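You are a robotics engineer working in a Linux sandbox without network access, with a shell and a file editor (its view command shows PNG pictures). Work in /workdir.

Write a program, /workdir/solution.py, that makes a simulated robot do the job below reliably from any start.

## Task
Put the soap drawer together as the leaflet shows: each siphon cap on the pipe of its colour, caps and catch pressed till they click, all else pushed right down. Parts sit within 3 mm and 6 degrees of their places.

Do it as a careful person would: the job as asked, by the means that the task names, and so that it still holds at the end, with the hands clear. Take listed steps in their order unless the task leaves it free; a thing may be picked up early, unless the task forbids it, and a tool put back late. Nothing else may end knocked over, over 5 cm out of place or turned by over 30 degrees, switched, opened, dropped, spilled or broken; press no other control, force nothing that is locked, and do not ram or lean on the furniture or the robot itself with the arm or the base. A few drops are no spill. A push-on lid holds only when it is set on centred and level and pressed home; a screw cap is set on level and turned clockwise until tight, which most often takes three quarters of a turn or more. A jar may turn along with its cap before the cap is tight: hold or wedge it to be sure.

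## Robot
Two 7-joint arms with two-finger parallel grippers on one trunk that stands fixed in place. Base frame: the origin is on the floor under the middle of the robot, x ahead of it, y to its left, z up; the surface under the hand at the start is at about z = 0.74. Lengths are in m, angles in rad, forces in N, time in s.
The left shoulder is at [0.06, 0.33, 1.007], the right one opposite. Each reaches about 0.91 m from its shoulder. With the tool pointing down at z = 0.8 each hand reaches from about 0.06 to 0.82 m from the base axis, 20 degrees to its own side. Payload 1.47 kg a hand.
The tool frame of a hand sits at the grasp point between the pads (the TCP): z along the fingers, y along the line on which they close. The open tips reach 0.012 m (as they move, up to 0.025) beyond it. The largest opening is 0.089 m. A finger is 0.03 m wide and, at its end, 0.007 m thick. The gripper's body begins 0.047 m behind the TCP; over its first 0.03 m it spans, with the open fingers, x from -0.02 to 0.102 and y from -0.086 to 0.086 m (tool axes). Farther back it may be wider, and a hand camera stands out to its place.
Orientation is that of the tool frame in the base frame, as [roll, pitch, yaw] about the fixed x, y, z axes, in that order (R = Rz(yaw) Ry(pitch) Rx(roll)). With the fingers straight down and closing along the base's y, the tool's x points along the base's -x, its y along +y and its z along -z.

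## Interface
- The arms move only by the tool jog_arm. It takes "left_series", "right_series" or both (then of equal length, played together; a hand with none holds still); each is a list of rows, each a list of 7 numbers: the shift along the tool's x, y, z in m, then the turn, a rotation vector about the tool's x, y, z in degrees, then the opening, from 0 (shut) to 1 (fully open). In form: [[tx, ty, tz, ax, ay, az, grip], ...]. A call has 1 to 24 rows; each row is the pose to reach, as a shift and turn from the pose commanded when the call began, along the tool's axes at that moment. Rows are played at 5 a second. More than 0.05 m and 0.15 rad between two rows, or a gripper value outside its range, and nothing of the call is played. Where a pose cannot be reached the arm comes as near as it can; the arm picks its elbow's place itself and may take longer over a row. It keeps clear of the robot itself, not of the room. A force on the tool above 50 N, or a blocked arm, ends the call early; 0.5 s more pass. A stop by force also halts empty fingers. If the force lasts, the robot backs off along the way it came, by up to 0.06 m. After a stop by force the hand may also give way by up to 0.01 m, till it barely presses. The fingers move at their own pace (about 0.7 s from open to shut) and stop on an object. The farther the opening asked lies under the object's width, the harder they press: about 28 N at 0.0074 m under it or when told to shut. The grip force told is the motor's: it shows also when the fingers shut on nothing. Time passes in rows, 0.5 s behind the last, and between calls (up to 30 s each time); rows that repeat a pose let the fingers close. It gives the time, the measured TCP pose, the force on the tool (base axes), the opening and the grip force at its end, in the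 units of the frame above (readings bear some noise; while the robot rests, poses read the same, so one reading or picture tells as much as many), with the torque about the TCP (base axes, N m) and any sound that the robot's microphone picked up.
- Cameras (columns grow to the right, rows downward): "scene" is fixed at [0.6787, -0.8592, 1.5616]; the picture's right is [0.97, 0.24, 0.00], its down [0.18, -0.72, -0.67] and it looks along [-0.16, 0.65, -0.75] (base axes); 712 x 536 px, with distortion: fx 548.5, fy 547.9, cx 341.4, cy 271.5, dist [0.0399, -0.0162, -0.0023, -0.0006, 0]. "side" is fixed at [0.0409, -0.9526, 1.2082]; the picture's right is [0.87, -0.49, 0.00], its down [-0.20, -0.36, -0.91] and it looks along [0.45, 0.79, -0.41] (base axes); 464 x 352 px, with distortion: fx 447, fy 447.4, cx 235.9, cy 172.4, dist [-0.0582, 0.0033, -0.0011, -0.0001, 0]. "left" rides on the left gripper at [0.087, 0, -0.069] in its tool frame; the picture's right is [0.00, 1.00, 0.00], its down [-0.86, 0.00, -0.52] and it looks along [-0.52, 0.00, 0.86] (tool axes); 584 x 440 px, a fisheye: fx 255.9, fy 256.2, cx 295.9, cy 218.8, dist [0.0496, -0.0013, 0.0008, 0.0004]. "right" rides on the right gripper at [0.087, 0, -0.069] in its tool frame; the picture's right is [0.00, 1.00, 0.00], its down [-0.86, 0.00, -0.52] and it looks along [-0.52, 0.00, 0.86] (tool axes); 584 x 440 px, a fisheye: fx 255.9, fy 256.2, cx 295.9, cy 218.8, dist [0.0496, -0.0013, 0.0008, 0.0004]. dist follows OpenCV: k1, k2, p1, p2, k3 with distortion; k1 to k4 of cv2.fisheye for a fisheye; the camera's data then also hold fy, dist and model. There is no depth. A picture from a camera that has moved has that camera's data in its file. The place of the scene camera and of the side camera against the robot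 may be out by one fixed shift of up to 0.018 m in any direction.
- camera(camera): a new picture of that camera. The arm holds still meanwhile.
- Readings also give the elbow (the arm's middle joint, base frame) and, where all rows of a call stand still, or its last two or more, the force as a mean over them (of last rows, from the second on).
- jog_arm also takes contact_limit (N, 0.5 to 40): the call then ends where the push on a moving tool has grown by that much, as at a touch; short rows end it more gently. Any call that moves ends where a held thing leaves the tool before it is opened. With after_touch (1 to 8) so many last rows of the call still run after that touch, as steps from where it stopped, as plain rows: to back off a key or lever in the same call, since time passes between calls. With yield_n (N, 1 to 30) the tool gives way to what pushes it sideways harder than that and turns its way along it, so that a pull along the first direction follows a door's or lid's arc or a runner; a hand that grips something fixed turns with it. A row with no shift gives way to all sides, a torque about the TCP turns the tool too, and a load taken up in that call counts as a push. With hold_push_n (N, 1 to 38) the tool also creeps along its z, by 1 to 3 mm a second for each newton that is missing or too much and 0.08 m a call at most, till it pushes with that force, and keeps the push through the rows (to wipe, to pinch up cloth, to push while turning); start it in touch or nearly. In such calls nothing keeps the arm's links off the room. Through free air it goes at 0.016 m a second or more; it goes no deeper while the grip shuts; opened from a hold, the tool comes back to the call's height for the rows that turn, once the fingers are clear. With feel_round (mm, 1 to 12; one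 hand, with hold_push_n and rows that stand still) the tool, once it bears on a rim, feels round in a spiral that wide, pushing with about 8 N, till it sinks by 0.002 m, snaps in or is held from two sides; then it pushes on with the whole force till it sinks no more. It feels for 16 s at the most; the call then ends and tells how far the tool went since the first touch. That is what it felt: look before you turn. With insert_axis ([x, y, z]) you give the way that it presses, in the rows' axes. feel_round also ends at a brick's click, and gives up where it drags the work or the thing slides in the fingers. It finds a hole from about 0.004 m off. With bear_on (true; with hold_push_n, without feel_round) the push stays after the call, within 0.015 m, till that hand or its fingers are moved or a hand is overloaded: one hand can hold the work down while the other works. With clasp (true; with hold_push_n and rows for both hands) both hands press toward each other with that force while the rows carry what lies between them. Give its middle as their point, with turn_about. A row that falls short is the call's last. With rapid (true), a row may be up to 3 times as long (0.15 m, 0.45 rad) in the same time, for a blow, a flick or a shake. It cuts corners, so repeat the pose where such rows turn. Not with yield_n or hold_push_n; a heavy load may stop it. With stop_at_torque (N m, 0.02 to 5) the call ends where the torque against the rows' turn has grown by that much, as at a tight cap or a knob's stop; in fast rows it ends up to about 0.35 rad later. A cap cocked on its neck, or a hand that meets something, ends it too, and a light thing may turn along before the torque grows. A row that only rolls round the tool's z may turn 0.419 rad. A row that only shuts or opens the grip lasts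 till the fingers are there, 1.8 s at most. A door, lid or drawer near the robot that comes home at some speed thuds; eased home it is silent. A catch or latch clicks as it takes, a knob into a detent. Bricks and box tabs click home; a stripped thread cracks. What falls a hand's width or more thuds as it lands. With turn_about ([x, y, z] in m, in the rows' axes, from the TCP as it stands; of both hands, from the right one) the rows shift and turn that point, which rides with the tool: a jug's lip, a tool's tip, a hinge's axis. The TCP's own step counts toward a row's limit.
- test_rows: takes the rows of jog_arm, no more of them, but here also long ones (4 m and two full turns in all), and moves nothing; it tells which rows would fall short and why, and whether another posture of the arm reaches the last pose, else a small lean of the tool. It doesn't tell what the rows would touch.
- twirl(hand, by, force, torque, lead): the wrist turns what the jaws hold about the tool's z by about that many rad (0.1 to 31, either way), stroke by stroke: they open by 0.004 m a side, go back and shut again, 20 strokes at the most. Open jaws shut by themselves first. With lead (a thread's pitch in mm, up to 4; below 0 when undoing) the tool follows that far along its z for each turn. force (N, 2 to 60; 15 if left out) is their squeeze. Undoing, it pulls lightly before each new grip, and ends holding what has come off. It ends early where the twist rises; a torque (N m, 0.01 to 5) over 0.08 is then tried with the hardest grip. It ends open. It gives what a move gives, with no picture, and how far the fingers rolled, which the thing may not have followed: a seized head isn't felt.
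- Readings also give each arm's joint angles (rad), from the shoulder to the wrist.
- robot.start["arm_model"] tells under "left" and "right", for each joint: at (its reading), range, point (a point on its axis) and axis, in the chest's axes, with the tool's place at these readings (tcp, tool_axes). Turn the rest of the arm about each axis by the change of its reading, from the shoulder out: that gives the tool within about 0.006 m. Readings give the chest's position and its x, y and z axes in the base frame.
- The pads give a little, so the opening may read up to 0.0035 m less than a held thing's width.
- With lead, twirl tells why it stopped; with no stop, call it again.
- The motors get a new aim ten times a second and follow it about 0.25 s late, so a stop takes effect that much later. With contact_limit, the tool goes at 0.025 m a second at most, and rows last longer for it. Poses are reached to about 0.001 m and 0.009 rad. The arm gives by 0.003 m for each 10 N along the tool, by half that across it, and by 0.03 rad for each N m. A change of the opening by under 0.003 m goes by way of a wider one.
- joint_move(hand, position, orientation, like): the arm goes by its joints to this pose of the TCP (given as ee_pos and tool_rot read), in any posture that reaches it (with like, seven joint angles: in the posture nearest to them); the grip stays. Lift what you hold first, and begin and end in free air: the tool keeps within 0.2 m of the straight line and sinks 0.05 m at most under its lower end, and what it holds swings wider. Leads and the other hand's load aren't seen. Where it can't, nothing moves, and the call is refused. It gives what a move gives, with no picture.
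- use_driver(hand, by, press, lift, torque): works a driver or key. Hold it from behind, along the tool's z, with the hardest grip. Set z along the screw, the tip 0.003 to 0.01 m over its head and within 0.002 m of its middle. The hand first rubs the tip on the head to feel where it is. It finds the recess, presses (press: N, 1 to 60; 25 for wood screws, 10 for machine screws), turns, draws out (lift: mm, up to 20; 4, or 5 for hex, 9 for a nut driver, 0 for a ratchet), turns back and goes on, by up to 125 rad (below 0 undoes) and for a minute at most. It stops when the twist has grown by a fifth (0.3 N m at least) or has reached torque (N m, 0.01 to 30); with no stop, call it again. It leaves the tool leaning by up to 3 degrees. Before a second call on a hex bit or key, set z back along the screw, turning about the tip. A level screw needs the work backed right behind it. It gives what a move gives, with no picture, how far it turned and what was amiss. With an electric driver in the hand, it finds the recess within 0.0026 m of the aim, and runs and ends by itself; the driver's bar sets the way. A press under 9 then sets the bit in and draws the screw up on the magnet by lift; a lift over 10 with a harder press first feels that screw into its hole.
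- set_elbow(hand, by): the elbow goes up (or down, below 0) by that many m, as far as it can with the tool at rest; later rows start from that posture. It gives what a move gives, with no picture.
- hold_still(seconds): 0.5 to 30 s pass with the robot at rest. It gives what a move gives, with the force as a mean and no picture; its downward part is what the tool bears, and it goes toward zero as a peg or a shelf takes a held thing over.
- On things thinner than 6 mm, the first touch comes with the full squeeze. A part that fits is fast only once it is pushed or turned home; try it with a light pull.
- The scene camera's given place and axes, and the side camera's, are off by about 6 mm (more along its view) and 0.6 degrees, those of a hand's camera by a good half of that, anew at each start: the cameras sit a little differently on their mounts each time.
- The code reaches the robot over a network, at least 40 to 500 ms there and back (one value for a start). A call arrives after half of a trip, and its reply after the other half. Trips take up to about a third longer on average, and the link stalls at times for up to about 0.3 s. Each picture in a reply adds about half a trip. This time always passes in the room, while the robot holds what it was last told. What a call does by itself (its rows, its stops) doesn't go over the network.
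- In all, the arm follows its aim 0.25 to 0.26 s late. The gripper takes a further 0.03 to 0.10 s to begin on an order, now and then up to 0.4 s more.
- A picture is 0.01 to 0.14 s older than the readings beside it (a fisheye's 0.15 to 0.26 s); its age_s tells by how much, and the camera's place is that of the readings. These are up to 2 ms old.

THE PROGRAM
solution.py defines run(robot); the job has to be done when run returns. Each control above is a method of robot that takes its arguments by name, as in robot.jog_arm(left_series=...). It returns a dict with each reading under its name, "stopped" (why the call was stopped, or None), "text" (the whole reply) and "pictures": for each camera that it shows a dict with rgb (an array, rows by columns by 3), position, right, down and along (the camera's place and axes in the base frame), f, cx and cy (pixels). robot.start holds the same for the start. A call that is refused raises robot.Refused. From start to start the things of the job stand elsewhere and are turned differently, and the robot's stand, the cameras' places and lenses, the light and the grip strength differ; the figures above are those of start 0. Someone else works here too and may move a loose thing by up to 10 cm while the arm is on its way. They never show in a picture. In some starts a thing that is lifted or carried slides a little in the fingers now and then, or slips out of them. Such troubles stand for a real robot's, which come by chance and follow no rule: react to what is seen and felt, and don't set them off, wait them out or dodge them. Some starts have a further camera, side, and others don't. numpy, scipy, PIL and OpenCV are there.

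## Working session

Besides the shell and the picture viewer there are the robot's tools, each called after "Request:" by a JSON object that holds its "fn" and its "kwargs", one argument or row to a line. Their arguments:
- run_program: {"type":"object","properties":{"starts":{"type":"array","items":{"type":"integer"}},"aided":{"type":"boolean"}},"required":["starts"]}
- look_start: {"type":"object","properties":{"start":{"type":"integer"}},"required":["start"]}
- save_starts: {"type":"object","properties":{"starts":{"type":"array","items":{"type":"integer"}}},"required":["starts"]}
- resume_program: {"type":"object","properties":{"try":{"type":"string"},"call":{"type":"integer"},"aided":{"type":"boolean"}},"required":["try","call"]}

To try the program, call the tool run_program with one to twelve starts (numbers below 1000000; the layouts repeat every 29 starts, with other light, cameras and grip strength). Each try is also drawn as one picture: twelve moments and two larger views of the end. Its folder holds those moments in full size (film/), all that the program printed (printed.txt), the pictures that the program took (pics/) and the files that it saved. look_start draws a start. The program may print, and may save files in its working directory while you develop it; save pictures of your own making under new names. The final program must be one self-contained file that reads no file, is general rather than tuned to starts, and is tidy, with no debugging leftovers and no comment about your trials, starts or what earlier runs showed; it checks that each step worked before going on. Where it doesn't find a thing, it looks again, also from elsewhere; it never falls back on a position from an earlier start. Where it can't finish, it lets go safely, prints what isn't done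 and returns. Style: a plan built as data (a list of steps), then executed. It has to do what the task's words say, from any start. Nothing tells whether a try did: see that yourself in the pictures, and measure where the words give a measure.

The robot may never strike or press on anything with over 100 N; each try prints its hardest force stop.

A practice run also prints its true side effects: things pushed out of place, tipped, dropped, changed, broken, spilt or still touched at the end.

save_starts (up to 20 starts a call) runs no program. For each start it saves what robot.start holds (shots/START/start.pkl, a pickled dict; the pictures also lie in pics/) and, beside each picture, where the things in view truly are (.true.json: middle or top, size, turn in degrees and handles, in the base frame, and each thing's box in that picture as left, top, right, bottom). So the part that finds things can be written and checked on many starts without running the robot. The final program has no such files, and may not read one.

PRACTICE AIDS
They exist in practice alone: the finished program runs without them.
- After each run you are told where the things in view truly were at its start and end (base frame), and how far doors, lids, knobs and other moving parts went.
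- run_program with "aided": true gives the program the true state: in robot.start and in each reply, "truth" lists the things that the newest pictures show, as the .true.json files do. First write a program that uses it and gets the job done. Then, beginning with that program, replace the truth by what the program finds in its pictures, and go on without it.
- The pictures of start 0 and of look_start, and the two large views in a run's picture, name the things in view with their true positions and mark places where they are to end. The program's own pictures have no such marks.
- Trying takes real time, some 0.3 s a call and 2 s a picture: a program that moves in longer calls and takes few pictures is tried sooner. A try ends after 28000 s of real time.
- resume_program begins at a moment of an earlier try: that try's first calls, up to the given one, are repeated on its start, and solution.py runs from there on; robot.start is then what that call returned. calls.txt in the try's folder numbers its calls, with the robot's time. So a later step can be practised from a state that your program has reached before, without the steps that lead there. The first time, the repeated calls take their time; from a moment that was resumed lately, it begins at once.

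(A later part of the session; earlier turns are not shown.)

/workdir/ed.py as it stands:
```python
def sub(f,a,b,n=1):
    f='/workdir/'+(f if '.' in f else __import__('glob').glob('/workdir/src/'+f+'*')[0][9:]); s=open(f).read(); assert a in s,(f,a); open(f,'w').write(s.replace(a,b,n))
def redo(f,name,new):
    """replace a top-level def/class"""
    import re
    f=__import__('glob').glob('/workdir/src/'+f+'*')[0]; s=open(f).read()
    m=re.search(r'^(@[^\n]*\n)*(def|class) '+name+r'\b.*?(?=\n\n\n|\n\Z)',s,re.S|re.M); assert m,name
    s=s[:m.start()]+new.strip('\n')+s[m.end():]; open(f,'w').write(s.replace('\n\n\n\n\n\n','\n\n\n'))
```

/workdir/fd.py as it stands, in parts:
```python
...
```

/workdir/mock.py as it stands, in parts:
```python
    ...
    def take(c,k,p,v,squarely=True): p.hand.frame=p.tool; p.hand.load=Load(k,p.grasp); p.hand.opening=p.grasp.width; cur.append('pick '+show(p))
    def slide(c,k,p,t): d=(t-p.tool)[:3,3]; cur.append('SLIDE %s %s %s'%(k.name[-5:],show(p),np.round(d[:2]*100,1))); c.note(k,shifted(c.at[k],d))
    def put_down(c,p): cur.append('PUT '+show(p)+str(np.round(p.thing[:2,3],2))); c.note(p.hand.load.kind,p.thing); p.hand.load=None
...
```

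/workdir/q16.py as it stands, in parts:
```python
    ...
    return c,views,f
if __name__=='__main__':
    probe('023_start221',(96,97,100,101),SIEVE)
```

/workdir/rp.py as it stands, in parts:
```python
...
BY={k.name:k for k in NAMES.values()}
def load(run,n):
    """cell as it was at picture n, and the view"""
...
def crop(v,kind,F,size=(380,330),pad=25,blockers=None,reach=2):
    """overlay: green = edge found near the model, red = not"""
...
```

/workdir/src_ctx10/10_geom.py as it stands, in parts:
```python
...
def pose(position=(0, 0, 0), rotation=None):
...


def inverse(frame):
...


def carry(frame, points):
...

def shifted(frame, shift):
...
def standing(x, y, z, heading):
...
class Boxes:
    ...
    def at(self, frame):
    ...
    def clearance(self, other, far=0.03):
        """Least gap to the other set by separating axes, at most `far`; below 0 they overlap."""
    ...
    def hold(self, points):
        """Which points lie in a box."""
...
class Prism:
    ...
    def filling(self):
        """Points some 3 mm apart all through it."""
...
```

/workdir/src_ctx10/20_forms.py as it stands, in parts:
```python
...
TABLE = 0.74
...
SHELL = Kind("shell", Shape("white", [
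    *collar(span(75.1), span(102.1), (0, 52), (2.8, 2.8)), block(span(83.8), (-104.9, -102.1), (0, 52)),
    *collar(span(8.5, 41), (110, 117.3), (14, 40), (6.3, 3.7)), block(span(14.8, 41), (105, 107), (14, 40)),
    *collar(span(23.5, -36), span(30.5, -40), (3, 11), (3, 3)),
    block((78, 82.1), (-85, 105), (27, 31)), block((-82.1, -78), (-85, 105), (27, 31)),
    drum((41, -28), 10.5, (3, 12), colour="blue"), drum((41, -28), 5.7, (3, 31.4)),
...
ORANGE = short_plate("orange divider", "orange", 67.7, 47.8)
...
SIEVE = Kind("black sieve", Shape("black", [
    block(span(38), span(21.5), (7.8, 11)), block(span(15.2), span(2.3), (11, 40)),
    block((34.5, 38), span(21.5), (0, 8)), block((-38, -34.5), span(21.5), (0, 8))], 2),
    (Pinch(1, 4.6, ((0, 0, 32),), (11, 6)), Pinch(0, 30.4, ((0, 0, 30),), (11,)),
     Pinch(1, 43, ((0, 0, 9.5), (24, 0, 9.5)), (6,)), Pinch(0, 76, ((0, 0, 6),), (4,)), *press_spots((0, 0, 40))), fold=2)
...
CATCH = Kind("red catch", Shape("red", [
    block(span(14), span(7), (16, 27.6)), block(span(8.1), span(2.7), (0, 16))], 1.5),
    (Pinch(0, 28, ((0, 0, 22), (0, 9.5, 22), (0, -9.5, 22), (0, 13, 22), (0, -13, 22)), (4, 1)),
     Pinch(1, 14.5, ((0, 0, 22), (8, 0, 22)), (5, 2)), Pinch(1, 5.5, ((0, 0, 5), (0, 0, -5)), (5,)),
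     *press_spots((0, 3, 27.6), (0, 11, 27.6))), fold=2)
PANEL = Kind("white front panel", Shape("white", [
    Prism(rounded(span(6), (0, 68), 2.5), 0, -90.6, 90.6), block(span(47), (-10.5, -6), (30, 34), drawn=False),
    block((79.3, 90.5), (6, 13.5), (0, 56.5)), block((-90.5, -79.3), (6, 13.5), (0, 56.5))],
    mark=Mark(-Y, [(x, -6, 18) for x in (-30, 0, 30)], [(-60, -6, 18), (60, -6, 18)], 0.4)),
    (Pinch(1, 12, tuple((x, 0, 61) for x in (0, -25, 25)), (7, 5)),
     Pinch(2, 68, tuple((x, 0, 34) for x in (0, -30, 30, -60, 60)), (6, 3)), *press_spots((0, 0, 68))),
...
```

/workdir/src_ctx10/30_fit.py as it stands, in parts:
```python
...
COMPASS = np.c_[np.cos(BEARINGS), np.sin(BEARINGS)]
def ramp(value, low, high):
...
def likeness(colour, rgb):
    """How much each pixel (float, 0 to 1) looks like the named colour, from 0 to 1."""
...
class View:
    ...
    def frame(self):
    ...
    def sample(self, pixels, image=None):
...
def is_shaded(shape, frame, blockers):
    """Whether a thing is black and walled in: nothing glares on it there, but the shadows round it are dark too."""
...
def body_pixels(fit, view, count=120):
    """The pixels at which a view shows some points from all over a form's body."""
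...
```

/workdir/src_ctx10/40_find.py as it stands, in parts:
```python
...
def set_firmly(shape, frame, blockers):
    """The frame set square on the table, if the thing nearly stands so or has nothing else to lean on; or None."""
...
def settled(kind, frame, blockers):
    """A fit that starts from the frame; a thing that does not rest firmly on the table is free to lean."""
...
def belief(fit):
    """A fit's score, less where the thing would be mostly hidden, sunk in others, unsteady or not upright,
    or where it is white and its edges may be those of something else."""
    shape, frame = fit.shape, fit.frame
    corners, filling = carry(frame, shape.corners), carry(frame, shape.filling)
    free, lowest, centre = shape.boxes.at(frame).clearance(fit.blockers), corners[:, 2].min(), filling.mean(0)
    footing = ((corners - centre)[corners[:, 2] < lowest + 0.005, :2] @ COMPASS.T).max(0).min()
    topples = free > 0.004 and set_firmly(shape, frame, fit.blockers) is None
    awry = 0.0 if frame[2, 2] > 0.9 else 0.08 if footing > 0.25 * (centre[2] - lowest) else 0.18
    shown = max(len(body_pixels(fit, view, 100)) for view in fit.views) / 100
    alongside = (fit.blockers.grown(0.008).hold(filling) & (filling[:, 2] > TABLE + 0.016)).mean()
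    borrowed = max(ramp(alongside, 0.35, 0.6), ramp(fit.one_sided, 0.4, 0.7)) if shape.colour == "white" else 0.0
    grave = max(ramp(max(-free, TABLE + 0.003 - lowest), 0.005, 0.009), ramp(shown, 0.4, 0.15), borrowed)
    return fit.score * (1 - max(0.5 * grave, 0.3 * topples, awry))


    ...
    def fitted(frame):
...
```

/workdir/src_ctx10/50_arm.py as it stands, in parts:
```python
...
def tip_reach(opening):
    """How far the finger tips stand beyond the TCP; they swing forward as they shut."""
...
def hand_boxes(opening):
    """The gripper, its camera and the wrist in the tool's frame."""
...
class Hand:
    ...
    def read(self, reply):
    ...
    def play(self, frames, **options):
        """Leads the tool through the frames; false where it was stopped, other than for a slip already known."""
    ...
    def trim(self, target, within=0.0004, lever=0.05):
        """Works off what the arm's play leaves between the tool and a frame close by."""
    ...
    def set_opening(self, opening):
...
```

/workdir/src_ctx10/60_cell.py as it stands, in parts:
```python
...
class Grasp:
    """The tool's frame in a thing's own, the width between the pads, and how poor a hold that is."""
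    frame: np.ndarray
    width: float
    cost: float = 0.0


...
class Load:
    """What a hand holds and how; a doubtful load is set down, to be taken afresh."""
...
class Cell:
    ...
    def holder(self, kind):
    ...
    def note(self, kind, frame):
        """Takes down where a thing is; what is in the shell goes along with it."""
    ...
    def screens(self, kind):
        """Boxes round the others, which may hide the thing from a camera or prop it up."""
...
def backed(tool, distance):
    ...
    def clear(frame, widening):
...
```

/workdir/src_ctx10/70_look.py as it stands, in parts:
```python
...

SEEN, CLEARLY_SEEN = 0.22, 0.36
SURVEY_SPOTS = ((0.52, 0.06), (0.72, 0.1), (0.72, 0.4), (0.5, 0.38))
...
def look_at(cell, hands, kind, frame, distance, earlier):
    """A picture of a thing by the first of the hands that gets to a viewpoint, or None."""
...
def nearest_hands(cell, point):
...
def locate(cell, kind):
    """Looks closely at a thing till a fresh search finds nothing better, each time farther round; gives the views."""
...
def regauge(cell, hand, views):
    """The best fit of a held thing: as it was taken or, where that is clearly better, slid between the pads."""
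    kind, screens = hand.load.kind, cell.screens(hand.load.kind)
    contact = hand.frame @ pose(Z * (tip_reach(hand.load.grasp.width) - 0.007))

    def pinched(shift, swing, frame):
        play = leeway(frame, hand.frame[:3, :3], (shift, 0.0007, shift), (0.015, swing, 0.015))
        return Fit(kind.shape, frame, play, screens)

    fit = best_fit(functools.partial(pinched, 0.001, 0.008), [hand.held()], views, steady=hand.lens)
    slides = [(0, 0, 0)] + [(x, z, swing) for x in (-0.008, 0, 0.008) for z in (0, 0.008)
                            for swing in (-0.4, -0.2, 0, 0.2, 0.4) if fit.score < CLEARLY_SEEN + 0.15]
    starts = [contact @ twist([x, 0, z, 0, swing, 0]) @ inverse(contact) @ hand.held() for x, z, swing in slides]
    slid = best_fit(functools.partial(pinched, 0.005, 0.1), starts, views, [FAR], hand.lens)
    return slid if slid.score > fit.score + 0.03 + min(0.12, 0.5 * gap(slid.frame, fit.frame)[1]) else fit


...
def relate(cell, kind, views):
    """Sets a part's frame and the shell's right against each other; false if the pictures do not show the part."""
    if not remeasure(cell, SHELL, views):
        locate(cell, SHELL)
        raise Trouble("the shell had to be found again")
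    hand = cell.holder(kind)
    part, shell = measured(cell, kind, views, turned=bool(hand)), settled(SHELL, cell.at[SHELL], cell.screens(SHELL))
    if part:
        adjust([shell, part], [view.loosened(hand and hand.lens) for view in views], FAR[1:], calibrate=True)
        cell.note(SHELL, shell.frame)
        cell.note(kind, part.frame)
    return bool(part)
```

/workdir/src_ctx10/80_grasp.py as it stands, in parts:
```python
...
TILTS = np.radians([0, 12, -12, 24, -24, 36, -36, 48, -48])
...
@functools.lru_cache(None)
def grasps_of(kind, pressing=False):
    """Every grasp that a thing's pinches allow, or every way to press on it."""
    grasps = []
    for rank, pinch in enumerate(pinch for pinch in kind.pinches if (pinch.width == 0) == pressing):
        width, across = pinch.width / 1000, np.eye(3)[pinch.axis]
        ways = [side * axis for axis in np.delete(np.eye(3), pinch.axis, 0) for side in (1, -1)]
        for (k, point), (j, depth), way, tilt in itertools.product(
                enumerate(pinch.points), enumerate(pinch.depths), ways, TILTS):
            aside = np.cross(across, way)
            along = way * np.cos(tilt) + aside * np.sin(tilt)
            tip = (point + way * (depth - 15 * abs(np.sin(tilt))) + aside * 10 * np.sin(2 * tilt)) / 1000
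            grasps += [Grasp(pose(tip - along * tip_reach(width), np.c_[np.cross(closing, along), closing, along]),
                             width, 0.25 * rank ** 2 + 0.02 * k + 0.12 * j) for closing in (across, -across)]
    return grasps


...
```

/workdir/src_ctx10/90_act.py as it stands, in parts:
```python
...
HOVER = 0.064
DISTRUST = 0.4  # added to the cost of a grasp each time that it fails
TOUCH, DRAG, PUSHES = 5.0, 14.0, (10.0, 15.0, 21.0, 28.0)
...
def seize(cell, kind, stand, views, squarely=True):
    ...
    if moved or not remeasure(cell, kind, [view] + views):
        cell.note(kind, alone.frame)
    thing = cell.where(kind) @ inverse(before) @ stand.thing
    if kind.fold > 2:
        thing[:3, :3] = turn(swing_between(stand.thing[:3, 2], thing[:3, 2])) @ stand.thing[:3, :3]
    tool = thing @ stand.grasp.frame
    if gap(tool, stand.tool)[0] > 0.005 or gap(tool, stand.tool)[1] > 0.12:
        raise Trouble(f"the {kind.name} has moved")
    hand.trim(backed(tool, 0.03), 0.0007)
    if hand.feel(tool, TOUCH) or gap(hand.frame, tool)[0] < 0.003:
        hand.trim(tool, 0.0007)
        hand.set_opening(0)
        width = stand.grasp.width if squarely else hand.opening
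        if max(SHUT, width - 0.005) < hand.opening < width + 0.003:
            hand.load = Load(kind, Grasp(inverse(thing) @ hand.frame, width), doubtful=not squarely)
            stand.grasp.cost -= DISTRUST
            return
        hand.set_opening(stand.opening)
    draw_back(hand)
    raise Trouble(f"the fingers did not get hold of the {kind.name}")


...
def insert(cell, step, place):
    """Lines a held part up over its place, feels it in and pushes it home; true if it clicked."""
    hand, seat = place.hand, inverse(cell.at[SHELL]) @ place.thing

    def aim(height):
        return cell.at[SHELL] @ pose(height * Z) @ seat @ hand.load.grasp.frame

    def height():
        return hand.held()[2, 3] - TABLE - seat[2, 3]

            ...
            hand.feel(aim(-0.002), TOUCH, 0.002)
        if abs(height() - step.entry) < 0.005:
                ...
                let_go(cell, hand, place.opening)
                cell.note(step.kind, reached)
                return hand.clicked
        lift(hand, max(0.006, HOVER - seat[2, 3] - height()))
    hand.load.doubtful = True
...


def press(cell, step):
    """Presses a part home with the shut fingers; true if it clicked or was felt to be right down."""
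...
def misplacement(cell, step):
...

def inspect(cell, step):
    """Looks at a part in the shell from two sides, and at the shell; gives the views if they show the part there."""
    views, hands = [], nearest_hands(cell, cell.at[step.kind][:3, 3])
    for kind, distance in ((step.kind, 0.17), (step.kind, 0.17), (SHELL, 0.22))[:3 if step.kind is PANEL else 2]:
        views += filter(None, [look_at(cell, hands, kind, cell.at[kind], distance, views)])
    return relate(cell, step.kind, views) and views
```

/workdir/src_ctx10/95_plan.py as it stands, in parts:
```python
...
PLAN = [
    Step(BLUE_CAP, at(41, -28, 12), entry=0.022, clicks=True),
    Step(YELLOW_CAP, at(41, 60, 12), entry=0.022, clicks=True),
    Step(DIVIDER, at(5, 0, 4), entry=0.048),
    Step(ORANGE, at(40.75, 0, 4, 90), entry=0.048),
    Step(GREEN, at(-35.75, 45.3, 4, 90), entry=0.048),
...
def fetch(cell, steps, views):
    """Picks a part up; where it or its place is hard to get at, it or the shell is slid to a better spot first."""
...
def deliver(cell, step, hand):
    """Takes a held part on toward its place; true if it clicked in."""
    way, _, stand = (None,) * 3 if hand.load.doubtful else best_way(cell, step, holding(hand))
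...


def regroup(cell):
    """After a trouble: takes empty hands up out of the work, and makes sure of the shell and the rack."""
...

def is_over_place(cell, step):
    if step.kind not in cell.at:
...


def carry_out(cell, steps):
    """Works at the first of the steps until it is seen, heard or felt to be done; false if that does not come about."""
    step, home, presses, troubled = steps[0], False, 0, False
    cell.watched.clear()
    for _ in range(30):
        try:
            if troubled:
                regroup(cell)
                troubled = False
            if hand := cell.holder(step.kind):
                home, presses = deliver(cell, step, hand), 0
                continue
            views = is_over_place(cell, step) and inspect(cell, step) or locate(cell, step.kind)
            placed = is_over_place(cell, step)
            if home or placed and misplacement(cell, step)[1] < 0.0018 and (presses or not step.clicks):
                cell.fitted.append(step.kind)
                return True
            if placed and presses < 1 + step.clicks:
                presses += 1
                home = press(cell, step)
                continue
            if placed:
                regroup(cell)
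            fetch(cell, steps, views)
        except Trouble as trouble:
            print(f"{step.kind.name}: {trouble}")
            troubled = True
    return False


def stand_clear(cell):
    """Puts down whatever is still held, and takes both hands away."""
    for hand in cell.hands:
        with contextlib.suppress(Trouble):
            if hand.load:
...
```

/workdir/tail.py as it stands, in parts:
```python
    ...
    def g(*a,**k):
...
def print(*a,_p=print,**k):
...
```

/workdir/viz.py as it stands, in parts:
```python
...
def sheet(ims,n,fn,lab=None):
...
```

```bash
cd /workdir && for f in runs/0{11,12,14,19,20,21,22,23,24}_*/log.txt; do awk -v f=$(basename $(dirname $f)) '/seize (orange|green).* w(44|48|68|78) /{s=$0; sub(/.*seize /,"",s); on=1} on&&/feel/{fe=$0; sub(/.*feel /,"",fe)} on&&/opening 0.0/{o=$0; sub(/.*opening /,"",o); print f, s, "|", fe, "|", o; on=0}' $f; done | cut -c1-170; awk '$1>=380 && $1<=510' runs/024_start234/log.txt | grep -v "shell\|rack" | cut -c1-170
```

```text
019_start177 orange divider [l w68 o84 t0 c1.12] True | 5.0 True left [0.6 0.  0.9] F [-0.2  0.1 -0.1] | 0.0 -> 67.7 F [-0.4 -0.6  0.2]
023_start203 green gate [l w44 o60 t12 c0.48] True | 5.0 True left [ 0.5  0.7 -1.6] F [-0.1  0.8 -0.3] | 0.0 -> 43.6 F [0.2 1.1 2.3]
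023_start203 green gate [l w78 o87 t0 c1.37] True | 5.0 True left [ 0.3  0.1 -1. ] F [ 0.4 -0.8 -0.6] | 0.0 -> 0.0 F [-0.4  2.4 11.5]
023_start203 green gate [l w78 o89 t0 c1.18] True | 5.0 True left [-0.8 -0.1 -0.7] F [0.5 0.4 0.4] | 0.0 -> 0.1 F [ 0.9  2.8 13. ]
023_start203 green gate [l w78 o89 t0 c1.25] True | 5.0 True left [-0.2  0.1  0. ] F [ 0.6 -0.2  0.1] | 0.0 -> 77.5 F [ 0.5 -0.5 -0.4]
023_start208 orange divider [l w48 o64 t5 c0.41] True | 5.0 True left [ 0.3 -0.4 -0.8] F [ 0.   0.5 -0.5] | 0.0 -> 48.2 F [-0.4  0.1  0.7]
023_start208 orange divider [l w68 o77 t0 c1.25] True | 5.0 True left [ 0.2  0.9 -0.3] F [0.4 0.  0.2] | 0.0 -> 67.6 F [ 0.  -0.6  0.5]
023_start208 orange divider [r w48 o64 t13 c0.47] True | 5.0 True left [-1.   0.4 -0. ] F [-0.2 -0.2  0. ] | 0.0 -> 47.8 F [ 0.5 -0.3  0. ]
023_start208 orange divider [l w68 o84 t0 c1.21] True | 5.0 True left [-0.5  0.5  0. ] F [-0.3  0.2  0.1] | 0.0 -> 67.6 F [1.  0.2 0.2]
023_start208 orange divider [l w68 o84 t0 c1.20] True | 5.0 True left [ 0.3  0.5 -0.3] F [-0.2  0.1 -0.3] | 0.0 -> 67.7 F [-0.1  0.3 -0.4]
023_start219 green gate [l w44 o60 t12 c0.47] True | 5.0 True left [-0.9 -1.8  0.6] F [-0.4 -0.1  0.8] | 0.0 -> 0.1 F [-0.5 -1.   4.1]
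023_start219 green gate [l w44 o53 t0 c0.59] True | 5.0 True left [-0.6 -0.6 -0.7] F [ 0.3 -0.7 -0.5] | 0.0 -> 0.1 F [-0.5  1.2  3.6]
023_start219 green gate [l w44 o60 t0 c0.39] True | 5.0 True left [ 0.2 -1.3 -0.6] F [-0.4  0.   0.2] | 0.0 -> 43.5 F [-0.1  1.  -0.7]
023_start222 green gate [l w78 o89 t12 c1.20] True | 5.0 True left [ 0.1 -0.5  0.1] F [-1.1 -0.1  0. ] | 0.0 -> 0.0 F [-0.5  0.5 10.8]
023_start222 green gate [l w78 o89 t25 c1.70] True | 5.0 True left [-0.  -0.2 -0.1] F [-0.2  0.7 -0.1] | 0.0 -> 76.4 F [-0.2  0.2  2.5]
024_start239 orange divider [r w48 o64 t5 c0.41] True | 5.0 True left [0.2 2.3 1.6] F [ 0.4 -0.1 -0.8] | 0.0 -> 48.0 F [-0.1  0.2  0. ]
024_start239 orange divider [l w68 o84 t0 c1.18] True | 5.0 True left [ 0.2 -1.3 -0.1] F [-0.3  0.  -0.5] | 0.0 -> 0.0 F [-0.1  0.   8.7]
024_start239 orange divider [l w68 o84 t0 c1.17] True | 5.0 True left [-0.3 -1.2 -0.4] F [-0.9 -0.4 -0.4] | 0.0 -> 0.1 F [-1.2  2.2  8.8]
024_start239 orange divider [l w68 o84 t0 c1.18] True | 5.0 True left [ 1.  -1.1  0.9] F [ 0.3 -0.3 -0.9] | 0.0 -> 0.1 F [-1.  -0.1  7.5]
024_start239 orange divider [r w68 o84 t12 c1.26] True | 5.0 True left [-0.6 -0.4  0.1] F [ 0.2  0.1 -0.7] | 0.0 -> 0.0 F [-3.9 -1.2 17. ]
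024_start239 orange divider [r w68 o84 t12 c1.26] True | 5.0 True left [-0.3 -0.   1. ] F [ 0.3  0.4 -0.2] | 0.0 -> 0.0 F [-3.8  1.8 13.9]
024_start253 green gate [l w78 o87 t24 c1.59] True | 5.0 True left [ 0.  -1.2  1. ] F [-0.7 -0.2  1. ] | 0.0 -> 77.3 F [ 0.8  0.5 -1. ]
 380   638   clicked False
 380   638   inspect black sieve
 388   651    refit black sieve r71,r72 0.26  d [ 4.6 -6.6 -1.8] 3.9deg err [ 4. -6. -2.]
 388   651   => seen True off [-6.8 -2.1 -2.9] r[  2.3   0.4 179.6] [ 6.64 -2.87  1.55]
 388   651   seize black sieve [l w5 o10 t2 c0.24] True
 393   661    refit black sieve l73 0.19  d [ 0.4 -0.1 -1.1] 1.5deg err [ 4. -7. -4.]
 393   661    TROUBLE the black sieve is no longer where it was seen
 393   661   PRINT black sieve: the black sieve is no longer where it was seen
 393   661   regroup
 400   668   locate black sieve
 403   672    refit black sieve r76 0.07  d [ 3.8 -7.2 -1.2] 1.6deg err [  8. -15.  -4.]
 407   680    refit black sieve r76,r77 0.22  d [ 0.9 -0.4 -1.2] 1.5deg err [ 5. -8. -4.]
 407   680    search black sieve ('0.26', '[536.4 -28.4 779.5] r[12.3  4.3 98.3]') [0.54, -0.031, 0.764]
 407   680    refit black sieve r76,r77 0.34  d [-0.4 -2.3  7.4] 3.1deg err [-1. -1. 43.]
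 410   686    refit black sieve r77,r78 0.34  d [-3.6 -1.7 -1.8] 4.4deg err [-6. -1. 41.]
 410   686    search black sieve ('0.19', '[537.8 -28.7 789.4] r[ 133.  -113.4   -1.4]') [0.54, -0.031, 0.764]
 410   686    refit black sieve r77,r78 0.22  d [-0.5 -1.2 -1.9] 2.5deg err [-5.  1.  4.]
 410   686   seize black sieve [l w5 o21 t6 c0.02] True
 413   694    refit black sieve l79 0.40  d [ 1.8 -3.8  6. ] 8.4deg err [-5. -2. 47.]
 413   694    TROUBLE the black sieve has moved
 413   694   PRINT black sieve: the black sieve has moved
 413   694   regroup
 419   702   locate black sieve
 422   704    refit black sieve r82 0.42  d [-1.   2.4 -4.1] 8.1deg err [-8. -3. 43.]
 425   708    refit black sieve r82,r83 0.49  d [ 2.3  1.  -0.5] 1.8deg err [-6. -3. 42.]
 425   708    search black sieve ('0.34', '[538.8 -30.5 786.2] r[-111.4 -127.5   -7.3]') [0.54, -0.031, 0.764]
 425   708    refit black sieve r82,r83 0.43  d [-0.4 -0.3 -0. ] 1.5deg err [-3.  4.  3.]
 425   708   seize black sieve [r w5 o21 t12 c0.09] True
 429   719    refit black sieve r84 0.50  d [ 0.6  4.  -3.1] 3.8deg err [-5.  3. 39.]
 429   719    TROUBLE the black sieve has moved
 429   719   PRINT black sieve: the black sieve has moved
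 429   719   regroup
 437   730   locate black sieve
 440   734    refit black sieve r87 0.42  d [ 0.1 -4.9  3.6] 1.3deg err [-4. -0. 43.]
 443   739    refit black sieve r87,r88 0.44  d [-0.7  0.7 -2. ] 3.6deg err [-4. -1. 41.]
 443   739    search black sieve ('0.20', '[541.3 -28.5 793. ] r[18.5  7.3 93.3]') [0.54, -0.031, 0.764]
 443   739    refit black sieve r87,r88 0.36  d [ 3.4 -1.8  7. ] 10.7deg err [12.  1. 54.]
 443   739   seize black sieve [l w5 o21 t12 c0.09] True
 448   749    refit black sieve l89 0.50  d [-1.  -2.3  3.6] 6.5deg err [-5. -1. 44.]
 448   749    refit black sieve l89,r87,r88 0.44  d [-0.8 -0.4 -0.4] 0.1deg err [-5. -1. 40.]
 451   753    feel 5.0 True left [ 0.4  0.5 -0.5] F [-0.6 -0.4  0.5]
 453   755    opening 0.0 -> 0.0 F [-0.1  0.4  0.7]
 454   757    opening 20.6 -> 20.4 F [0.1 0.1 0.6]
 455   759    TROUBLE the fingers did not get hold of the black sieve
 455   759   PRINT black sieve: the fingers did not get hold of the black sieve
 455   759   regroup
 461   766   locate black sieve
 464   770    refit black sieve r92 0.42  d [1.9 3.  0.2] 5.8deg err [-1.  2. 40.]
 467   774    refit black sieve r92,r93 0.34  d [-0.9 -0.4 -0.6] 4.5deg err [-2.  3. 40.]
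 467   774    search black sieve ('0.19', '[543.8 -24.4 786.5] r[ 135.7 -118.1    1. ]') [0.54, -0.031, 0.764]
 467   774    refit black sieve r92,r93 0.24  d [-0.1 -0.5  1. ] 0.8deg err [4. 6. 4.]
 467   774   seize black sieve [r w5 o21 t11 c0.07] True
 470   784    refit black sieve r94 0.28  d [-3.8  1.2  1. ] 4.3deg err [-4.  4. 41.]
 470   784    refit black sieve r94,r92,r93 0.32  d [-1.8  0.1 -0.1] 4.8deg err [-3.  2. 40.]
 472   788    feel 5.0 True left [-0.8  0.4 -0.9] F [1.6 0.  0.7]
 475   790    opening 0.0 -> 0.2 F [-0.2 -0.6  0.4]
 476   792    opening 20.6 -> 20.8 F [-0.1  0.4  0.5]
 477   794    TROUBLE the fingers did not get hold of the black sieve
 477   794   PRINT black sieve: the fingers did not get hold of the black sieve
 477   794   regroup
 485   805   locate black sieve
 488   810    refit black sieve r97 0.42  d [ 0.9 -1.1  1.3] 4.0deg err [-4.  1. 41.]
 491   815    refit black sieve r97,r98 0.41  d [ 0.1 -1.1 -1.3] 2.3deg err [-5. -1. 40.]
 491   815    search black sieve ('0.24', '[540.5 -29.7 795.1] r[117.1 135.    2.8]') [0.54, -0.031, 0.764]
 491   815    refit black sieve r97,r98 0.38  d [ 2.5 -0.5 -0.6] 0.6deg err [ 4.  1. 11.]
 491   815   seize black sieve [l w5 o21 t12 c0.09] True
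 496   825    refit black sieve l99 0.39  d [-0.9 -1.   3.1] 2.4deg err [-5. -1. 43.]
 496   825    refit black sieve l99,r97,r98 0.40  d [-0.9 -0.1  1.2] 1.0deg err [-5. -1. 41.]
 499   829    feel 5.0 True left [-0.9  0.2  0.2] F [-0.6  0.4 -0.9]
 502   832    opening 0.0 -> 0.0 F [ 0.2 -0.2  0.6]
 503   833    opening 20.6 -> 20.8 F [-0.1  0.2  0.1]
 504   835    TROUBLE the fingers did not get hold of the black sieve
 504   835   PRINT black sieve: the fingers did not get hold of the black sieve
 504   835  ABORT STEP black sieve
 504   835  stand_clear
 506   839  carry_out
 506   839   locate purple cup
 509   843    refit purple cup r100 0.53  d [1.6 0.2 0. ] 0.5deg err [ 2.  1. -0.]awk: fatal: cannot open file `runs/020_*/log.txt' for reading: No such file or directory
awk: fatal: cannot open file `runs/021_*/log.txt' for reading: No such file or directory
awk: fatal: cannot open file `runs/022_*/log.txt' for reading: No such file or directory
```

```bash
cd /workdir && cat > q29.py <<'EOF'
exec(open('/workdir/rp.py').read())
run='024_start234'; ims=[]
for n in (71,72,73,76,77,82,83,89):
    c,v=load(run,n); F=c.at[SHELL]@PLAN[5].place; ims.append(crop(v,SIEVE,F,pad=30,blockers=c.screens(SIEVE)))
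    f=settled(SIEVE,F,c.screens(SIEVE)); px=body_pixels(f,v); rgb=v.sample(px[None])[0]; print(n,len(px),np.percentile(rgb.max(1),[10,50,90]),np.median(rgb,0),likeness('jet black',rgb).mean(),likeness('black',rgb).mean(),is_shaded(SIEVE.shape,F,c.screens(SIEVE)))
sheet(ims,4,'v/a.png',[71,72,73,76,77,82,83,89])
EOF
python q29.py; grep -h -A3 "inspect black sieve" runs/024_*/log.txt | grep "refit black" | cut -c1-120; echo; grep -h -A3 "inspect black sieve" runs/019_*/log.txt | grep "refit black" | cut -c1-120
```

```text
71 101 [0.01  0.027 0.147] [0.027 0.021 0.015] 0.93217164 0.98735905 True
72 107 [0.006 0.063 0.227] [0.052 0.057 0.031] 0.76944125 0.90995216 True
73 79 [0.011 0.036 0.198] [0.036 0.032 0.029] 0.84482545 0.9672537 True
76 105 [0.006 0.042 0.168] [0.042 0.039 0.029] 0.8439616 0.9025799 True
77 101 [0.008 0.024 0.119] [0.024 0.02  0.015] 0.9535277 0.9762602 True
82 52 [0.007 0.011 0.741] [0.01  0.011 0.009] 0.49165004 0.5771536 True
83 120 [0.009 0.054 0.155] [0.054 0.044 0.032] 0.905702 0.97750664 True
89 94 [0.008 0.035 0.238] [0.033 0.033 0.023] 0.8166423 0.9372465 True
 388   651    refit black sieve r71,r72 0.26  d [ 4.6 -6.6 -1.8] 3.9deg err [ 4. -6. -2.]
 412   798    refit black sieve r73,r74 0.52  d [ 0.  -0.4  3.3] 3.6deg err [1. 2. 4.]
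 322   680    refit black sieve l62,l63 0.54  d [-0.3  0.5 -1.1] 0.5deg err [ 0.  1. -0.]
 482   946    refit black sieve r89,r90 0.52  d [-0.6 -0.3 -0.2] 0.5deg err [ 0. -1.  0.]
 424   754    refit black sieve r84,r85 0.44  d [-1.3 -0.1  0.4] 2.0deg err [-2.  0.  0.]
 360   636    refit black sieve l62,l63 0.50  d [-2.  -0.3  2.5] 4.9deg err [ 1. -1.  2.]
 320   565    refit black sieve r62,r63 0.42  d [0.  0.3 0.2] 0.6deg err [ 1. -1.  1.]
 336   606    refit black sieve l62,l63 0.44  d [ 1.3 -0.6  0.1] 0.5deg err [0. 0. 0.]
 390   700    refit black sieve r73,r74 0.36  d [0.6 0.6 0.9] 0.6deg err [0. 1. 2.]
 368   666    refit black sieve r67,r68 0.51  d [-0.2 -0.   3.3] 2.0deg err [2. 0. 4.]
 323   556    refit black sieve l58,l59 0.47  d [-0.3 -0.7  2.5] 1.5deg err [-0.  2.  4.]
 386   670    refit black sieve l67,l68 0.50  d [-1.6  0.4  0.5] 6.4deg err [1. 0. 0.]

 362   630    refit black sieve l67,l68 0.52  d [ 0.  -0.2  0.5] 1.2deg err [0. 1. 1.]
 471   730    refit black sieve l83,l84 0.44  d [-0.2  0.9 -1. ] 0.8deg err [-1.  0. -1.]
 347   594    refit black sieve r63,r64 0.37  d [1.8 0.3 1.2] 1.9deg err [ 1. -0.  1.]
 360   616    refit black sieve r65,r66 0.50  d [-0.2 -1.3  1.2] 2.0deg err [ 3. -0.  4.]
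 349   592    refit black sieve l64,l65 0.50  d [-1.8  1.   3.7] 0.8deg err [-2.  1.  4.]
 355   604    refit black sieve r58,r59 0.50  d [-0.4  0.2 -0.1] 0.6deg err [ 1.  0. -0.]
 342   560    refit black sieve r59,r60 0.47  d [ 0.8 -1.1  1.7] 1.5deg err [2. 1. 2.]
 360   629    refit black sieve l61,l62 0.50  d [-0.7 -0.5  0.6] 2.8deg err [1. 0. 1.]
 355   630    refit black sieve l60,l61 0.46  d [-1.4 -0.7 -0.4] 0.8deg err [ 0. -0.  0.]
 301   598    refit black sieve l54,l55 0.53  d [ 0.4  0.3 -0.5] 1.1deg err [0. 0. 0.]
 348   589    refit black sieve r63,r64 0.53  d [-0.6  0.1  1.1] 0.5deg err [-1. -1.  1.]
```

View /workdir/v/a.png

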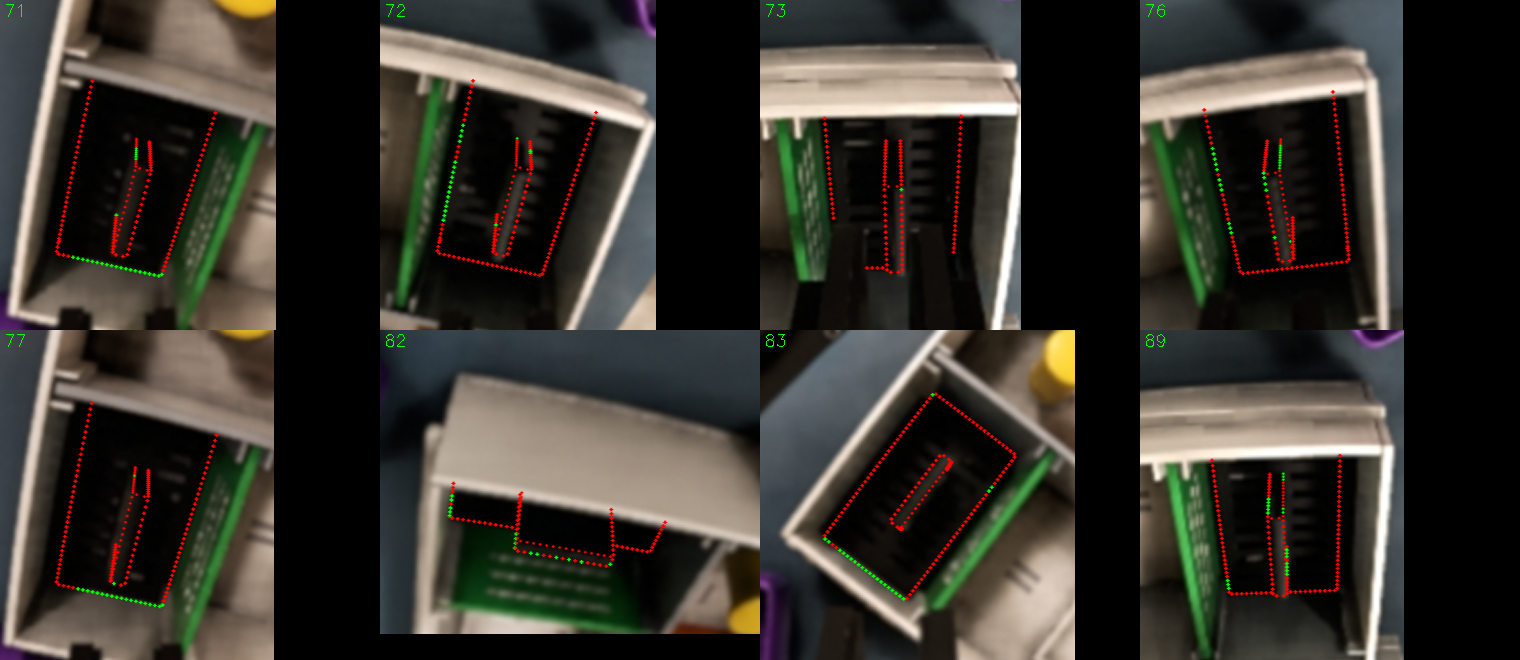

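```bash
cd /workdir && cat > /tmp/e.py <<'EOF'
exec(open('/workdir/ed.py').read())
sub('60','''    """The tool's frame in a thing's own, the width between the pads, and how poor a hold that is."""
    frame: np.ndarray
    width: float
    cost: float = 0.0
''','''    """The tool's frame in a thing's own, the width between the pads, how poor a hold that is, and its bite."""
    frame: np.ndarray
    width: float
    cost: float = 0.0
    bite: float = np.inf
''')
redo('80','grasps_of','''
def bite_of(shape, tool, width):
    """How far inside their rims both pads bear on a form."""
    x, y, z = carry(inverse(tool), np.r_[shape.points, shape.filling]).T
    inset = np.minimum(0.015 - np.abs(x), tip_reach(width) - z)
    return min(inset[np.abs(side * y - width / 2) < 0.0025].max(initial=0) for side in (1, -1))


@functools.lru_cache(None)
def grasps_of(kind, pressing=False):
    """Every grasp that a thing's pinches allow, or every way to press on it."""
    grasps = []
    for rank, pinch in enumerate(pinch for pinch in kind.pinches if (pinch.width == 0) == pressing):
        width, across = pinch.width / 1000, np.eye(3)[pinch.axis]
        ways = [side * axis for axis in np.delete(np.eye(3), pinch.axis, 0) for side in (1, -1)]
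        for (k, point), (j, depth), way, tilt in itertools.product(
                enumerate(pinch.points), enumerate(pinch.depths), ways, TILTS):
            aside = np.cross(across, way)
            along = way * np.cos(tilt) + aside * np.sin(tilt)
            tip = (point + way * (depth - 15 * abs(np.sin(tilt))) + aside * 10 * np.sin(2 * tilt)) / 1000
            tool = pose(tip - along * tip_reach(width), np.c_[np.cross(across, along), across, along])
            bite, cost = bite_of(kind.shape, tool, width), 0.25 * rank ** 2 + 0.02 * k + 0.12 * j
            if hand_boxes(0.0).at(tool).clearance(kind.shape.boxes) < 0.0005 if pressing else bite > 0.001:
                grasps += [Grasp(tool @ standing(0, 0, 0, roll), width, cost, bite) for roll in (0, np.pi)]
    return grasps
''')
sub('90','''    hand.trim(backed(tool, 0.03), 0.0007)
    if hand.feel''','''    tool = backed(tool, min(0.0, stand.grasp.bite - FIRM_BITE))
    hand.trim(backed(tool, 0.03), 0.0007)
    if hand.feel''')
sub('90','''DISTRUST = 0.4''','''FIRM_BITE = 0.005  # for a thing thinner than this the finger tips go on down till they brush what it lies on
DISTRUST = 0.4''')
EOF
python /tmp/e.py; cat > q30.py <<'EOF'
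exec(open('/workdir/rp.py').read())
from collections import Counter
for k in BY.values():
    if not k.pinches: continue
    t=time.time(); G=grasps_of(k); full=sum(len(p.points)*len(p.depths)*4*9*2 for p in k.pinches if p.width)
    print(k.name,len(G),'of',full,'press',len(grasps_of(k,True)),'%.1fs'%(time.time()-t))
    for w in sorted({g.width for g in G}):
        b=np.array([g.bite for g in G if g.width==w])*1000; top=np.array([g.bite for g in G if g.width==w and g.frame[2,2]<-0.9])*1000
        print('   w%.0f'%(w*1000),len(b),np.percentile(b,[0,10,50,100]).round(1),'from top',len(top) and np.percentile(top,[0,10,50,100]).round(1))
EOF
python q30.py
```

```text
shell 1008 of 1008 press 0 0.3s
   w3 1008 [ 9.6 10.5 14.9 15. ] from top [10.5 10.6 12.2 14.6]
blue cap 216 of 216 press 72 0.0s
   w20 72 [ 7.5  7.6  9.5 15. ] from top [15. 15. 15. 15.]
   w24 144 [ 7.   8.4 12.5 15. ] from top [ 7.5  7.5 10.3 14. ]
yellow cap 216 of 216 press 72 0.0s
   w20 72 [ 7.5  7.6  9.5 15. ] from top [15. 15. 15. 15.]
   w24 144 [ 7.   8.4 12.5 15. ] from top [ 7.5  7.5 10.3 14. ]
long grey divider 4248 of 4248 press 248 0.6s
   w3 576 [ 9.3 11.7 14.9 15. ] from top [10.1 10.2 13.2 15. ]
   w10 432 [ 3.3  3.8  8.4 15. ] from top [ 9.8  9.8 14.8 15. ]
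   w48 3240 [ 2.3  3.2 14.2 15. ] from top 0
orange divider 960 of 1008 press 124 0.1s
   w3 576 [ 8.9  9.8 14.8 15. ] from top [ 9.7  9.7 13.  15. ]
   w48 256 [ 1.3  1.6 11.2 15. ] from top 0
   w68 128 [ 1.3  1.6  7.6 15. ] from top [14.2 14.2 14.7 15. ]
green gate 976 of 1008 press 124 0.1s
   w3 576 [ 8.6  9.8 14.8 15. ] from top [ 9.3  9.7 13.  15. ]
   w44 272 [ 1.1  1.3  8.9 15. ] from top 0
   w78 128 [ 1.3  1.6  7.6 15. ] from top [14.2 14.2 14.9 15. ]
black sieve 432 of 432 press 136 0.1s
   w5 144 [ 9.3 11.5 14.8 15. ] from top [10.2 10.2 14.  15. ]
   w30 72 [ 8.8  9.3 13.6 15. ] from top [13.8 13.8 14.4 14.7]
   w43 144 [ 5.   5.1 10.8 15. ] from top [5.5 5.5 6.2 7.5]
   w76 72 [ 6.1  6.4 12.2 15. ] from top [6.7 6.7 7.5 9. ]
purple cup 432 of 432 press 280 0.1s
   w46 216 [11.4 12.6 14.8 15. ] from top [12.3 12.3 14.8 15. ]
   w60 216 [11.1 12.6 14.9 15. ] from top [12.5 12.5 14.7 15. ]
teal cover 432 of 432 press 140 0.1s
   w36 288 [ 6.   7.3 11.4 15. ] from top [ 6.2  6.2  8.9 12. ]
   w74 144 [ 5.5  5.8 11.5 15. ] from top [6.3 6.3 7.  8.4]
red catch 982 of 1152 press 254 0.1s
   w6 126 [ 5.   6.5  9.6 14.9] from top [13.6 13.6 14.6 14.9]
   w14 288 [ 5.   5.4  8.1 15. ] from top [ 5.4  5.6  7.7 10.6]
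   w28 568 [ 1.   2.7  6.5 15. ] from top [1.  2.9 5.5 9.6]
white front panel 1152 of 1152 press 140 0.2s
   w12 432 [ 7.2  9.  14.9 15. ] from top [ 8.3  8.4  9.9 13.7]
   w68 720 [ 5.2  6.  13.1 15. ] from top 0
```

```bash
cd /workdir && cat > /tmp/e.py <<'EOF'
exec(open('/workdir/ed.py').read())
sub('90','''    tool = backed(tool, min(0.0, stand.grasp.bite - FIRM_BITE))
''','')
sub('90','''        hand.trim(tool, 0.0007)
        hand.set_opening(0)
''','''        hand.trim(tool, 0.0007)
        if stand.grasp.bite < FIRM_BITE:
            hand.play([backed(hand.frame, stand.grasp.bite - FIRM_BITE)] * 2)
        hand.set_opening(0)
''')
sub('80','''            if hand_boxes(0.0).at(tool).clearance(kind.shape.boxes) < 0.0005 if pressing else bite > 0.001:
''','''            bears = hand_boxes(0.0).at(tool).clearance(kind.shape.boxes) < 0.0005 if pressing else bite > least
            if bears:
''')
sub('80','''    grasps = []
    for rank, pinch''','''    grasps, least = [], 0.004 if kind.stands else 0.001
    for rank, pinch''')
# relate gives the score
sub('70','''    """Sets a part's frame and the shell's right against each other; false if the pictures do not show the part."""''',
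'''    """Sets a part's frame and the shell's right against each other; gives the part's score, 0 if it is not seen."""''')
sub('70','''        cell.note(kind, part.frame)
    return bool(part)''','''        cell.note(kind, part.frame)
    return part.score if part else 0.0''')
redo('90','inspect','''
def inspect(cell, step):
    """Looks at a part in the shell from two sides, and at the shell; gives the views if they show the part clearly."""
    views, hands = [], nearest_hands(cell, cell.at[step.kind][:3, 3])
    for kind, distance in ((step.kind, 0.17), (step.kind, 0.17), (SHELL, 0.22))[:3 if step.kind is PANEL else 2]:
        views += filter(None, [look_at(cell, hands, kind, cell.at[kind], distance, views)])
    seat = inverse(cell.at[SHELL]) @ cell.at[step.kind]
    if relate(cell, step.kind, views) > (CLEARLY_SEEN if is_over_place(cell, step) else PLAINLY_SEEN):
        return views
    cell.note(step.kind, cell.at[SHELL] @ seat)
    return []
''')
sub('70','SEEN, CLEARLY_SEEN = 0.22, 0.36','SEEN, CLEARLY_SEEN, PLAINLY_SEEN = 0.22, 0.36, 0.5')
sub('70','if fit.score < CLEARLY_SEEN + 0.15]','if fit.score < PLAINLY_SEEN]')
s=open('/workdir/src/95_plan.py').read()
a=s.index('def is_over_place'); b=s.index('def carry_out'); over=s[a:b]
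open('/workdir/src/95_plan.py','w').write(s[:a]+s[b:])
sub('90','def inspect(',over+'def inspect(')
sub('90','''    """Lines a held part up over its place, feels it in and pushes it home; true if it clicked."""''','''    """Lines a held part up over its place, feels it in and pushes it home; true if it was left there."""''')
sub('90','''                cell.note(step.kind, reached)
                return hand.clicked''','''                cell.note(step.kind, reached)
                return True''')
sub('95','''on toward its place; true if it clicked in."""''','''on toward its place; true if it was put in."""''')
redo('95','carry_out','''
def carry_out(cell, steps):
    """Works at the first of the steps until it is seen, heard or felt to be done; false if that does not come about."""
    step, put_in, home, presses, troubled = steps[0], False, False, 0, False
    cell.watched.clear()
    for _ in range(30):
        try:
            if troubled:
                regroup(cell)
                troubled = False
            if hand := cell.holder(step.kind):
                put_in, presses = False, 0
                put_in = deliver(cell, step, hand)
                home = put_in and hand.clicked
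                continue
            views = is_over_place(cell, step) and inspect(cell, step)
            if not (views or home or put_in and not presses):
                views = locate(cell, step.kind)
            placed = is_over_place(cell, step)
            if home or views and placed and misplacement(cell, step)[1] < 0.0018 and (presses or not step.clicks):
                cell.fitted.append(step.kind)
                return True
            if placed and presses < 1 + step.clicks:
                presses += 1
                home = press(cell, step)
                continue
            if placed:
                regroup(cell)
            fetch(cell, steps, views)
        except Trouble as trouble:
            print(f"{step.kind.name}: {trouble}")
            troubled = True
    return False
''')
sub('40','''    topples = free > 0.004 and set_firmly(shape, frame, fit.blockers) is None
''','''    topples = free > 0.004 and set_firmly(shape, frame, fit.blockers) is None
    feet = filling[fit.blockers.hold(filling - 0.008 * Z) & ~fit.blockers.hold(filling)] - centre
    afloat = lowest > TABLE + 0.014 and (feet[:, :2] @ COMPASS.T).max(0, initial=-1).min() < -0.008
''')
sub('40','ramp(shown, 0.4, 0.15), borrowed)','ramp(shown, 0.4, 0.15), borrowed, afloat)')
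sub('40','mostly hidden, sunk in others, unsteady or not upright,','mostly hidden, sunk in others, afloat, unsteady or awry,')
EOF
python /tmp/e.py; grep -h -B1 "=> seen" runs/024_*/log.txt | grep refit | grep -v "refit shell" | awk '{for(i=1;i<=NF;i++) if($i ~ /^0\.[0-9][0-9]$/){s=$i;break}; k=$5; if(k=="divider")k=$4; a[k]=a[k]" "s} END{for(k in a) print k,a[k]}'; grep -h -A8 " press " runs/024_*/log.txt runs/019_*/log.txt | grep -E "press |feel|push|DONE|seize" | cut -c1-130 | head -60
```

```text
sieve  0.26 0.52 0.54 0.52 0.44 0.50 0.42 0.44 0.36 0.51 0.47 0.50
orange  0.73 0.63 0.63 0.63 0.62 0.73 0.54 0.72 0.55 0.57 0.54
front  0.73 0.76 0.78 0.81 0.70 0.74 0.80 0.77 0.76 0.83 0.88 0.86
cap  0.68 0.67 0.69 0.67 0.66 0.62 0.69 0.65 0.70 0.57 0.62 0.60 0.63 0.62 0.68 0.60 0.68 0.66 0.65 0.65 0.61 0.64 0.69 0.69
grey  0.45 0.45 0.47 0.40 0.41 0.50 0.40 0.35 0.39 0.43 0.30 0.48
catch  0.62 0.65 0.43 0.55 0.52 0.49 0.49 0.56 0.54 0.52 0.52
gate  0.62 0.81 0.65 0.65 0.57 0.81 0.54 0.59 0.68 0.61 0.60 0.61 0.58 0.57
cup  0.67 0.78 0.66 0.77 0.73 0.57 0.64 0.65 0.66 0.74 0.69 0.70
cover  0.76 0.71 0.67 0.76 0.74 0.70 0.76 0.71 0.65 0.73 0.74 0.74 0.74
 347   594   press black sieve
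 351   603    feel 5.0 False left [-0.1  0.6  5. ] F [ 0.1 -0.4  0.2]
 352   605    push 10.0  F [-1.1 -1.4  8.9] tool [666.5 -32.8 808.2]
 353   607    push 1.0  F [ 0.2 -0.6  2.3] tool [665.  -33.3 808.3]
 360   616  ==== DONE black sieve
```

```bash
cd /workdir && cat > /tmp/e.py <<'EOF'
exec(open('/workdir/ed.py').read())
sub('95','''            views = is_over_place(cell, step) and inspect(cell, step)
            if not (views or home or put_in and not presses):
''','''            views = inspect(cell, step) if is_over_place(cell, step) else []
            by_touch = put_in and not presses and is_over_place(cell, step)
            if not (views or home or by_touch):
''')
sub('95','''        except Trouble as trouble:
            print(f"{step''','''        except (Trouble, cell.robot.Refused) as trouble:
            print(f"{step''')
EOF
python /tmp/e.py; cat > q31.py <<'EOF'
exec(open('/workdir/rp.py').read())
def show(st): return '%s w%.0f t%.0f c%.2f b%.1f'%(st.hand.side[0],st.grasp.width*1000,np.degrees(np.arccos(min(1,-st.tool[2,2]))),st.cost,st.grasp.bite*1000)
cur=[]
def locate(c,k): return []
def take(c,k,p,v,squarely=True): p.hand.frame=p.tool; p.hand.load=Load(k,p.grasp,not squarely); p.hand.opening=p.grasp.width; cur.append(('pick ' if squarely else 'ROUGH ')+show(p))
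def slide(c,k,p,t): d=(t-p.tool)[:3,3]; cur.append('SLIDE %s %s %s'%(k.name[-5:],show(p),np.round(d[:2]*100,1))); c.note(k,shifted(c.at[k],d))
def put_down(c,p): cur.append('PUT '+show(p)+str(np.round(p.thing[:2,3],2))); c.note(p.hand.load.kind,p.thing); p.hand.load=None
def hand_over(c,g,t): cur.append('HAND '+show(t)); t.hand.load=Load(g.load.kind,t.grasp); t.hand.frame=t.tool; g.load=None
def insert(c,st,p): cur.append('in '+show(p)); p.hand.load=None; return True
def attempt(c,kind):
    k=[s.kind for s in PLAN].index(kind); cur.clear()
    try:
        for _ in range(10):
            h=c.holder(kind)
            if h:
                if deliver(c,PLAN[k],h): return True
            else: fetch(c,PLAN[k:],[])
    except Trouble as e: cur.append('FAIL '+str(e))
    for h in c.hands: h.load=None
if __name__=='__main__':
    c,v=load('024_start253',116); print(attempt(c,CATCH),cur)
    c,v=load('024_start239',54); print(attempt(c,ORANGE),cur)
    c,v=load('024_start239',52); print(attempt(c,ORANGE),cur)
EOF
python q31.py
```

```text
None ['FAIL no hand can get hold of the red catch']
True ['pick l w68 t0 c1.17 b2.0', 'HAND r w3 t45 c0.00 binf', 'in r w3 t12 c0.15 binf']
True ['pick r w48 t5 c0.41 b1.6', 'PUT r w48 t12 c0.60 b1.6[ 0.42 -0.23]', 'pick l w68 t0 c1.16 b2.0', 'HAND r w3 t45 c0.00 binf', 'in r w3 t12 c0.15 binf']
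```

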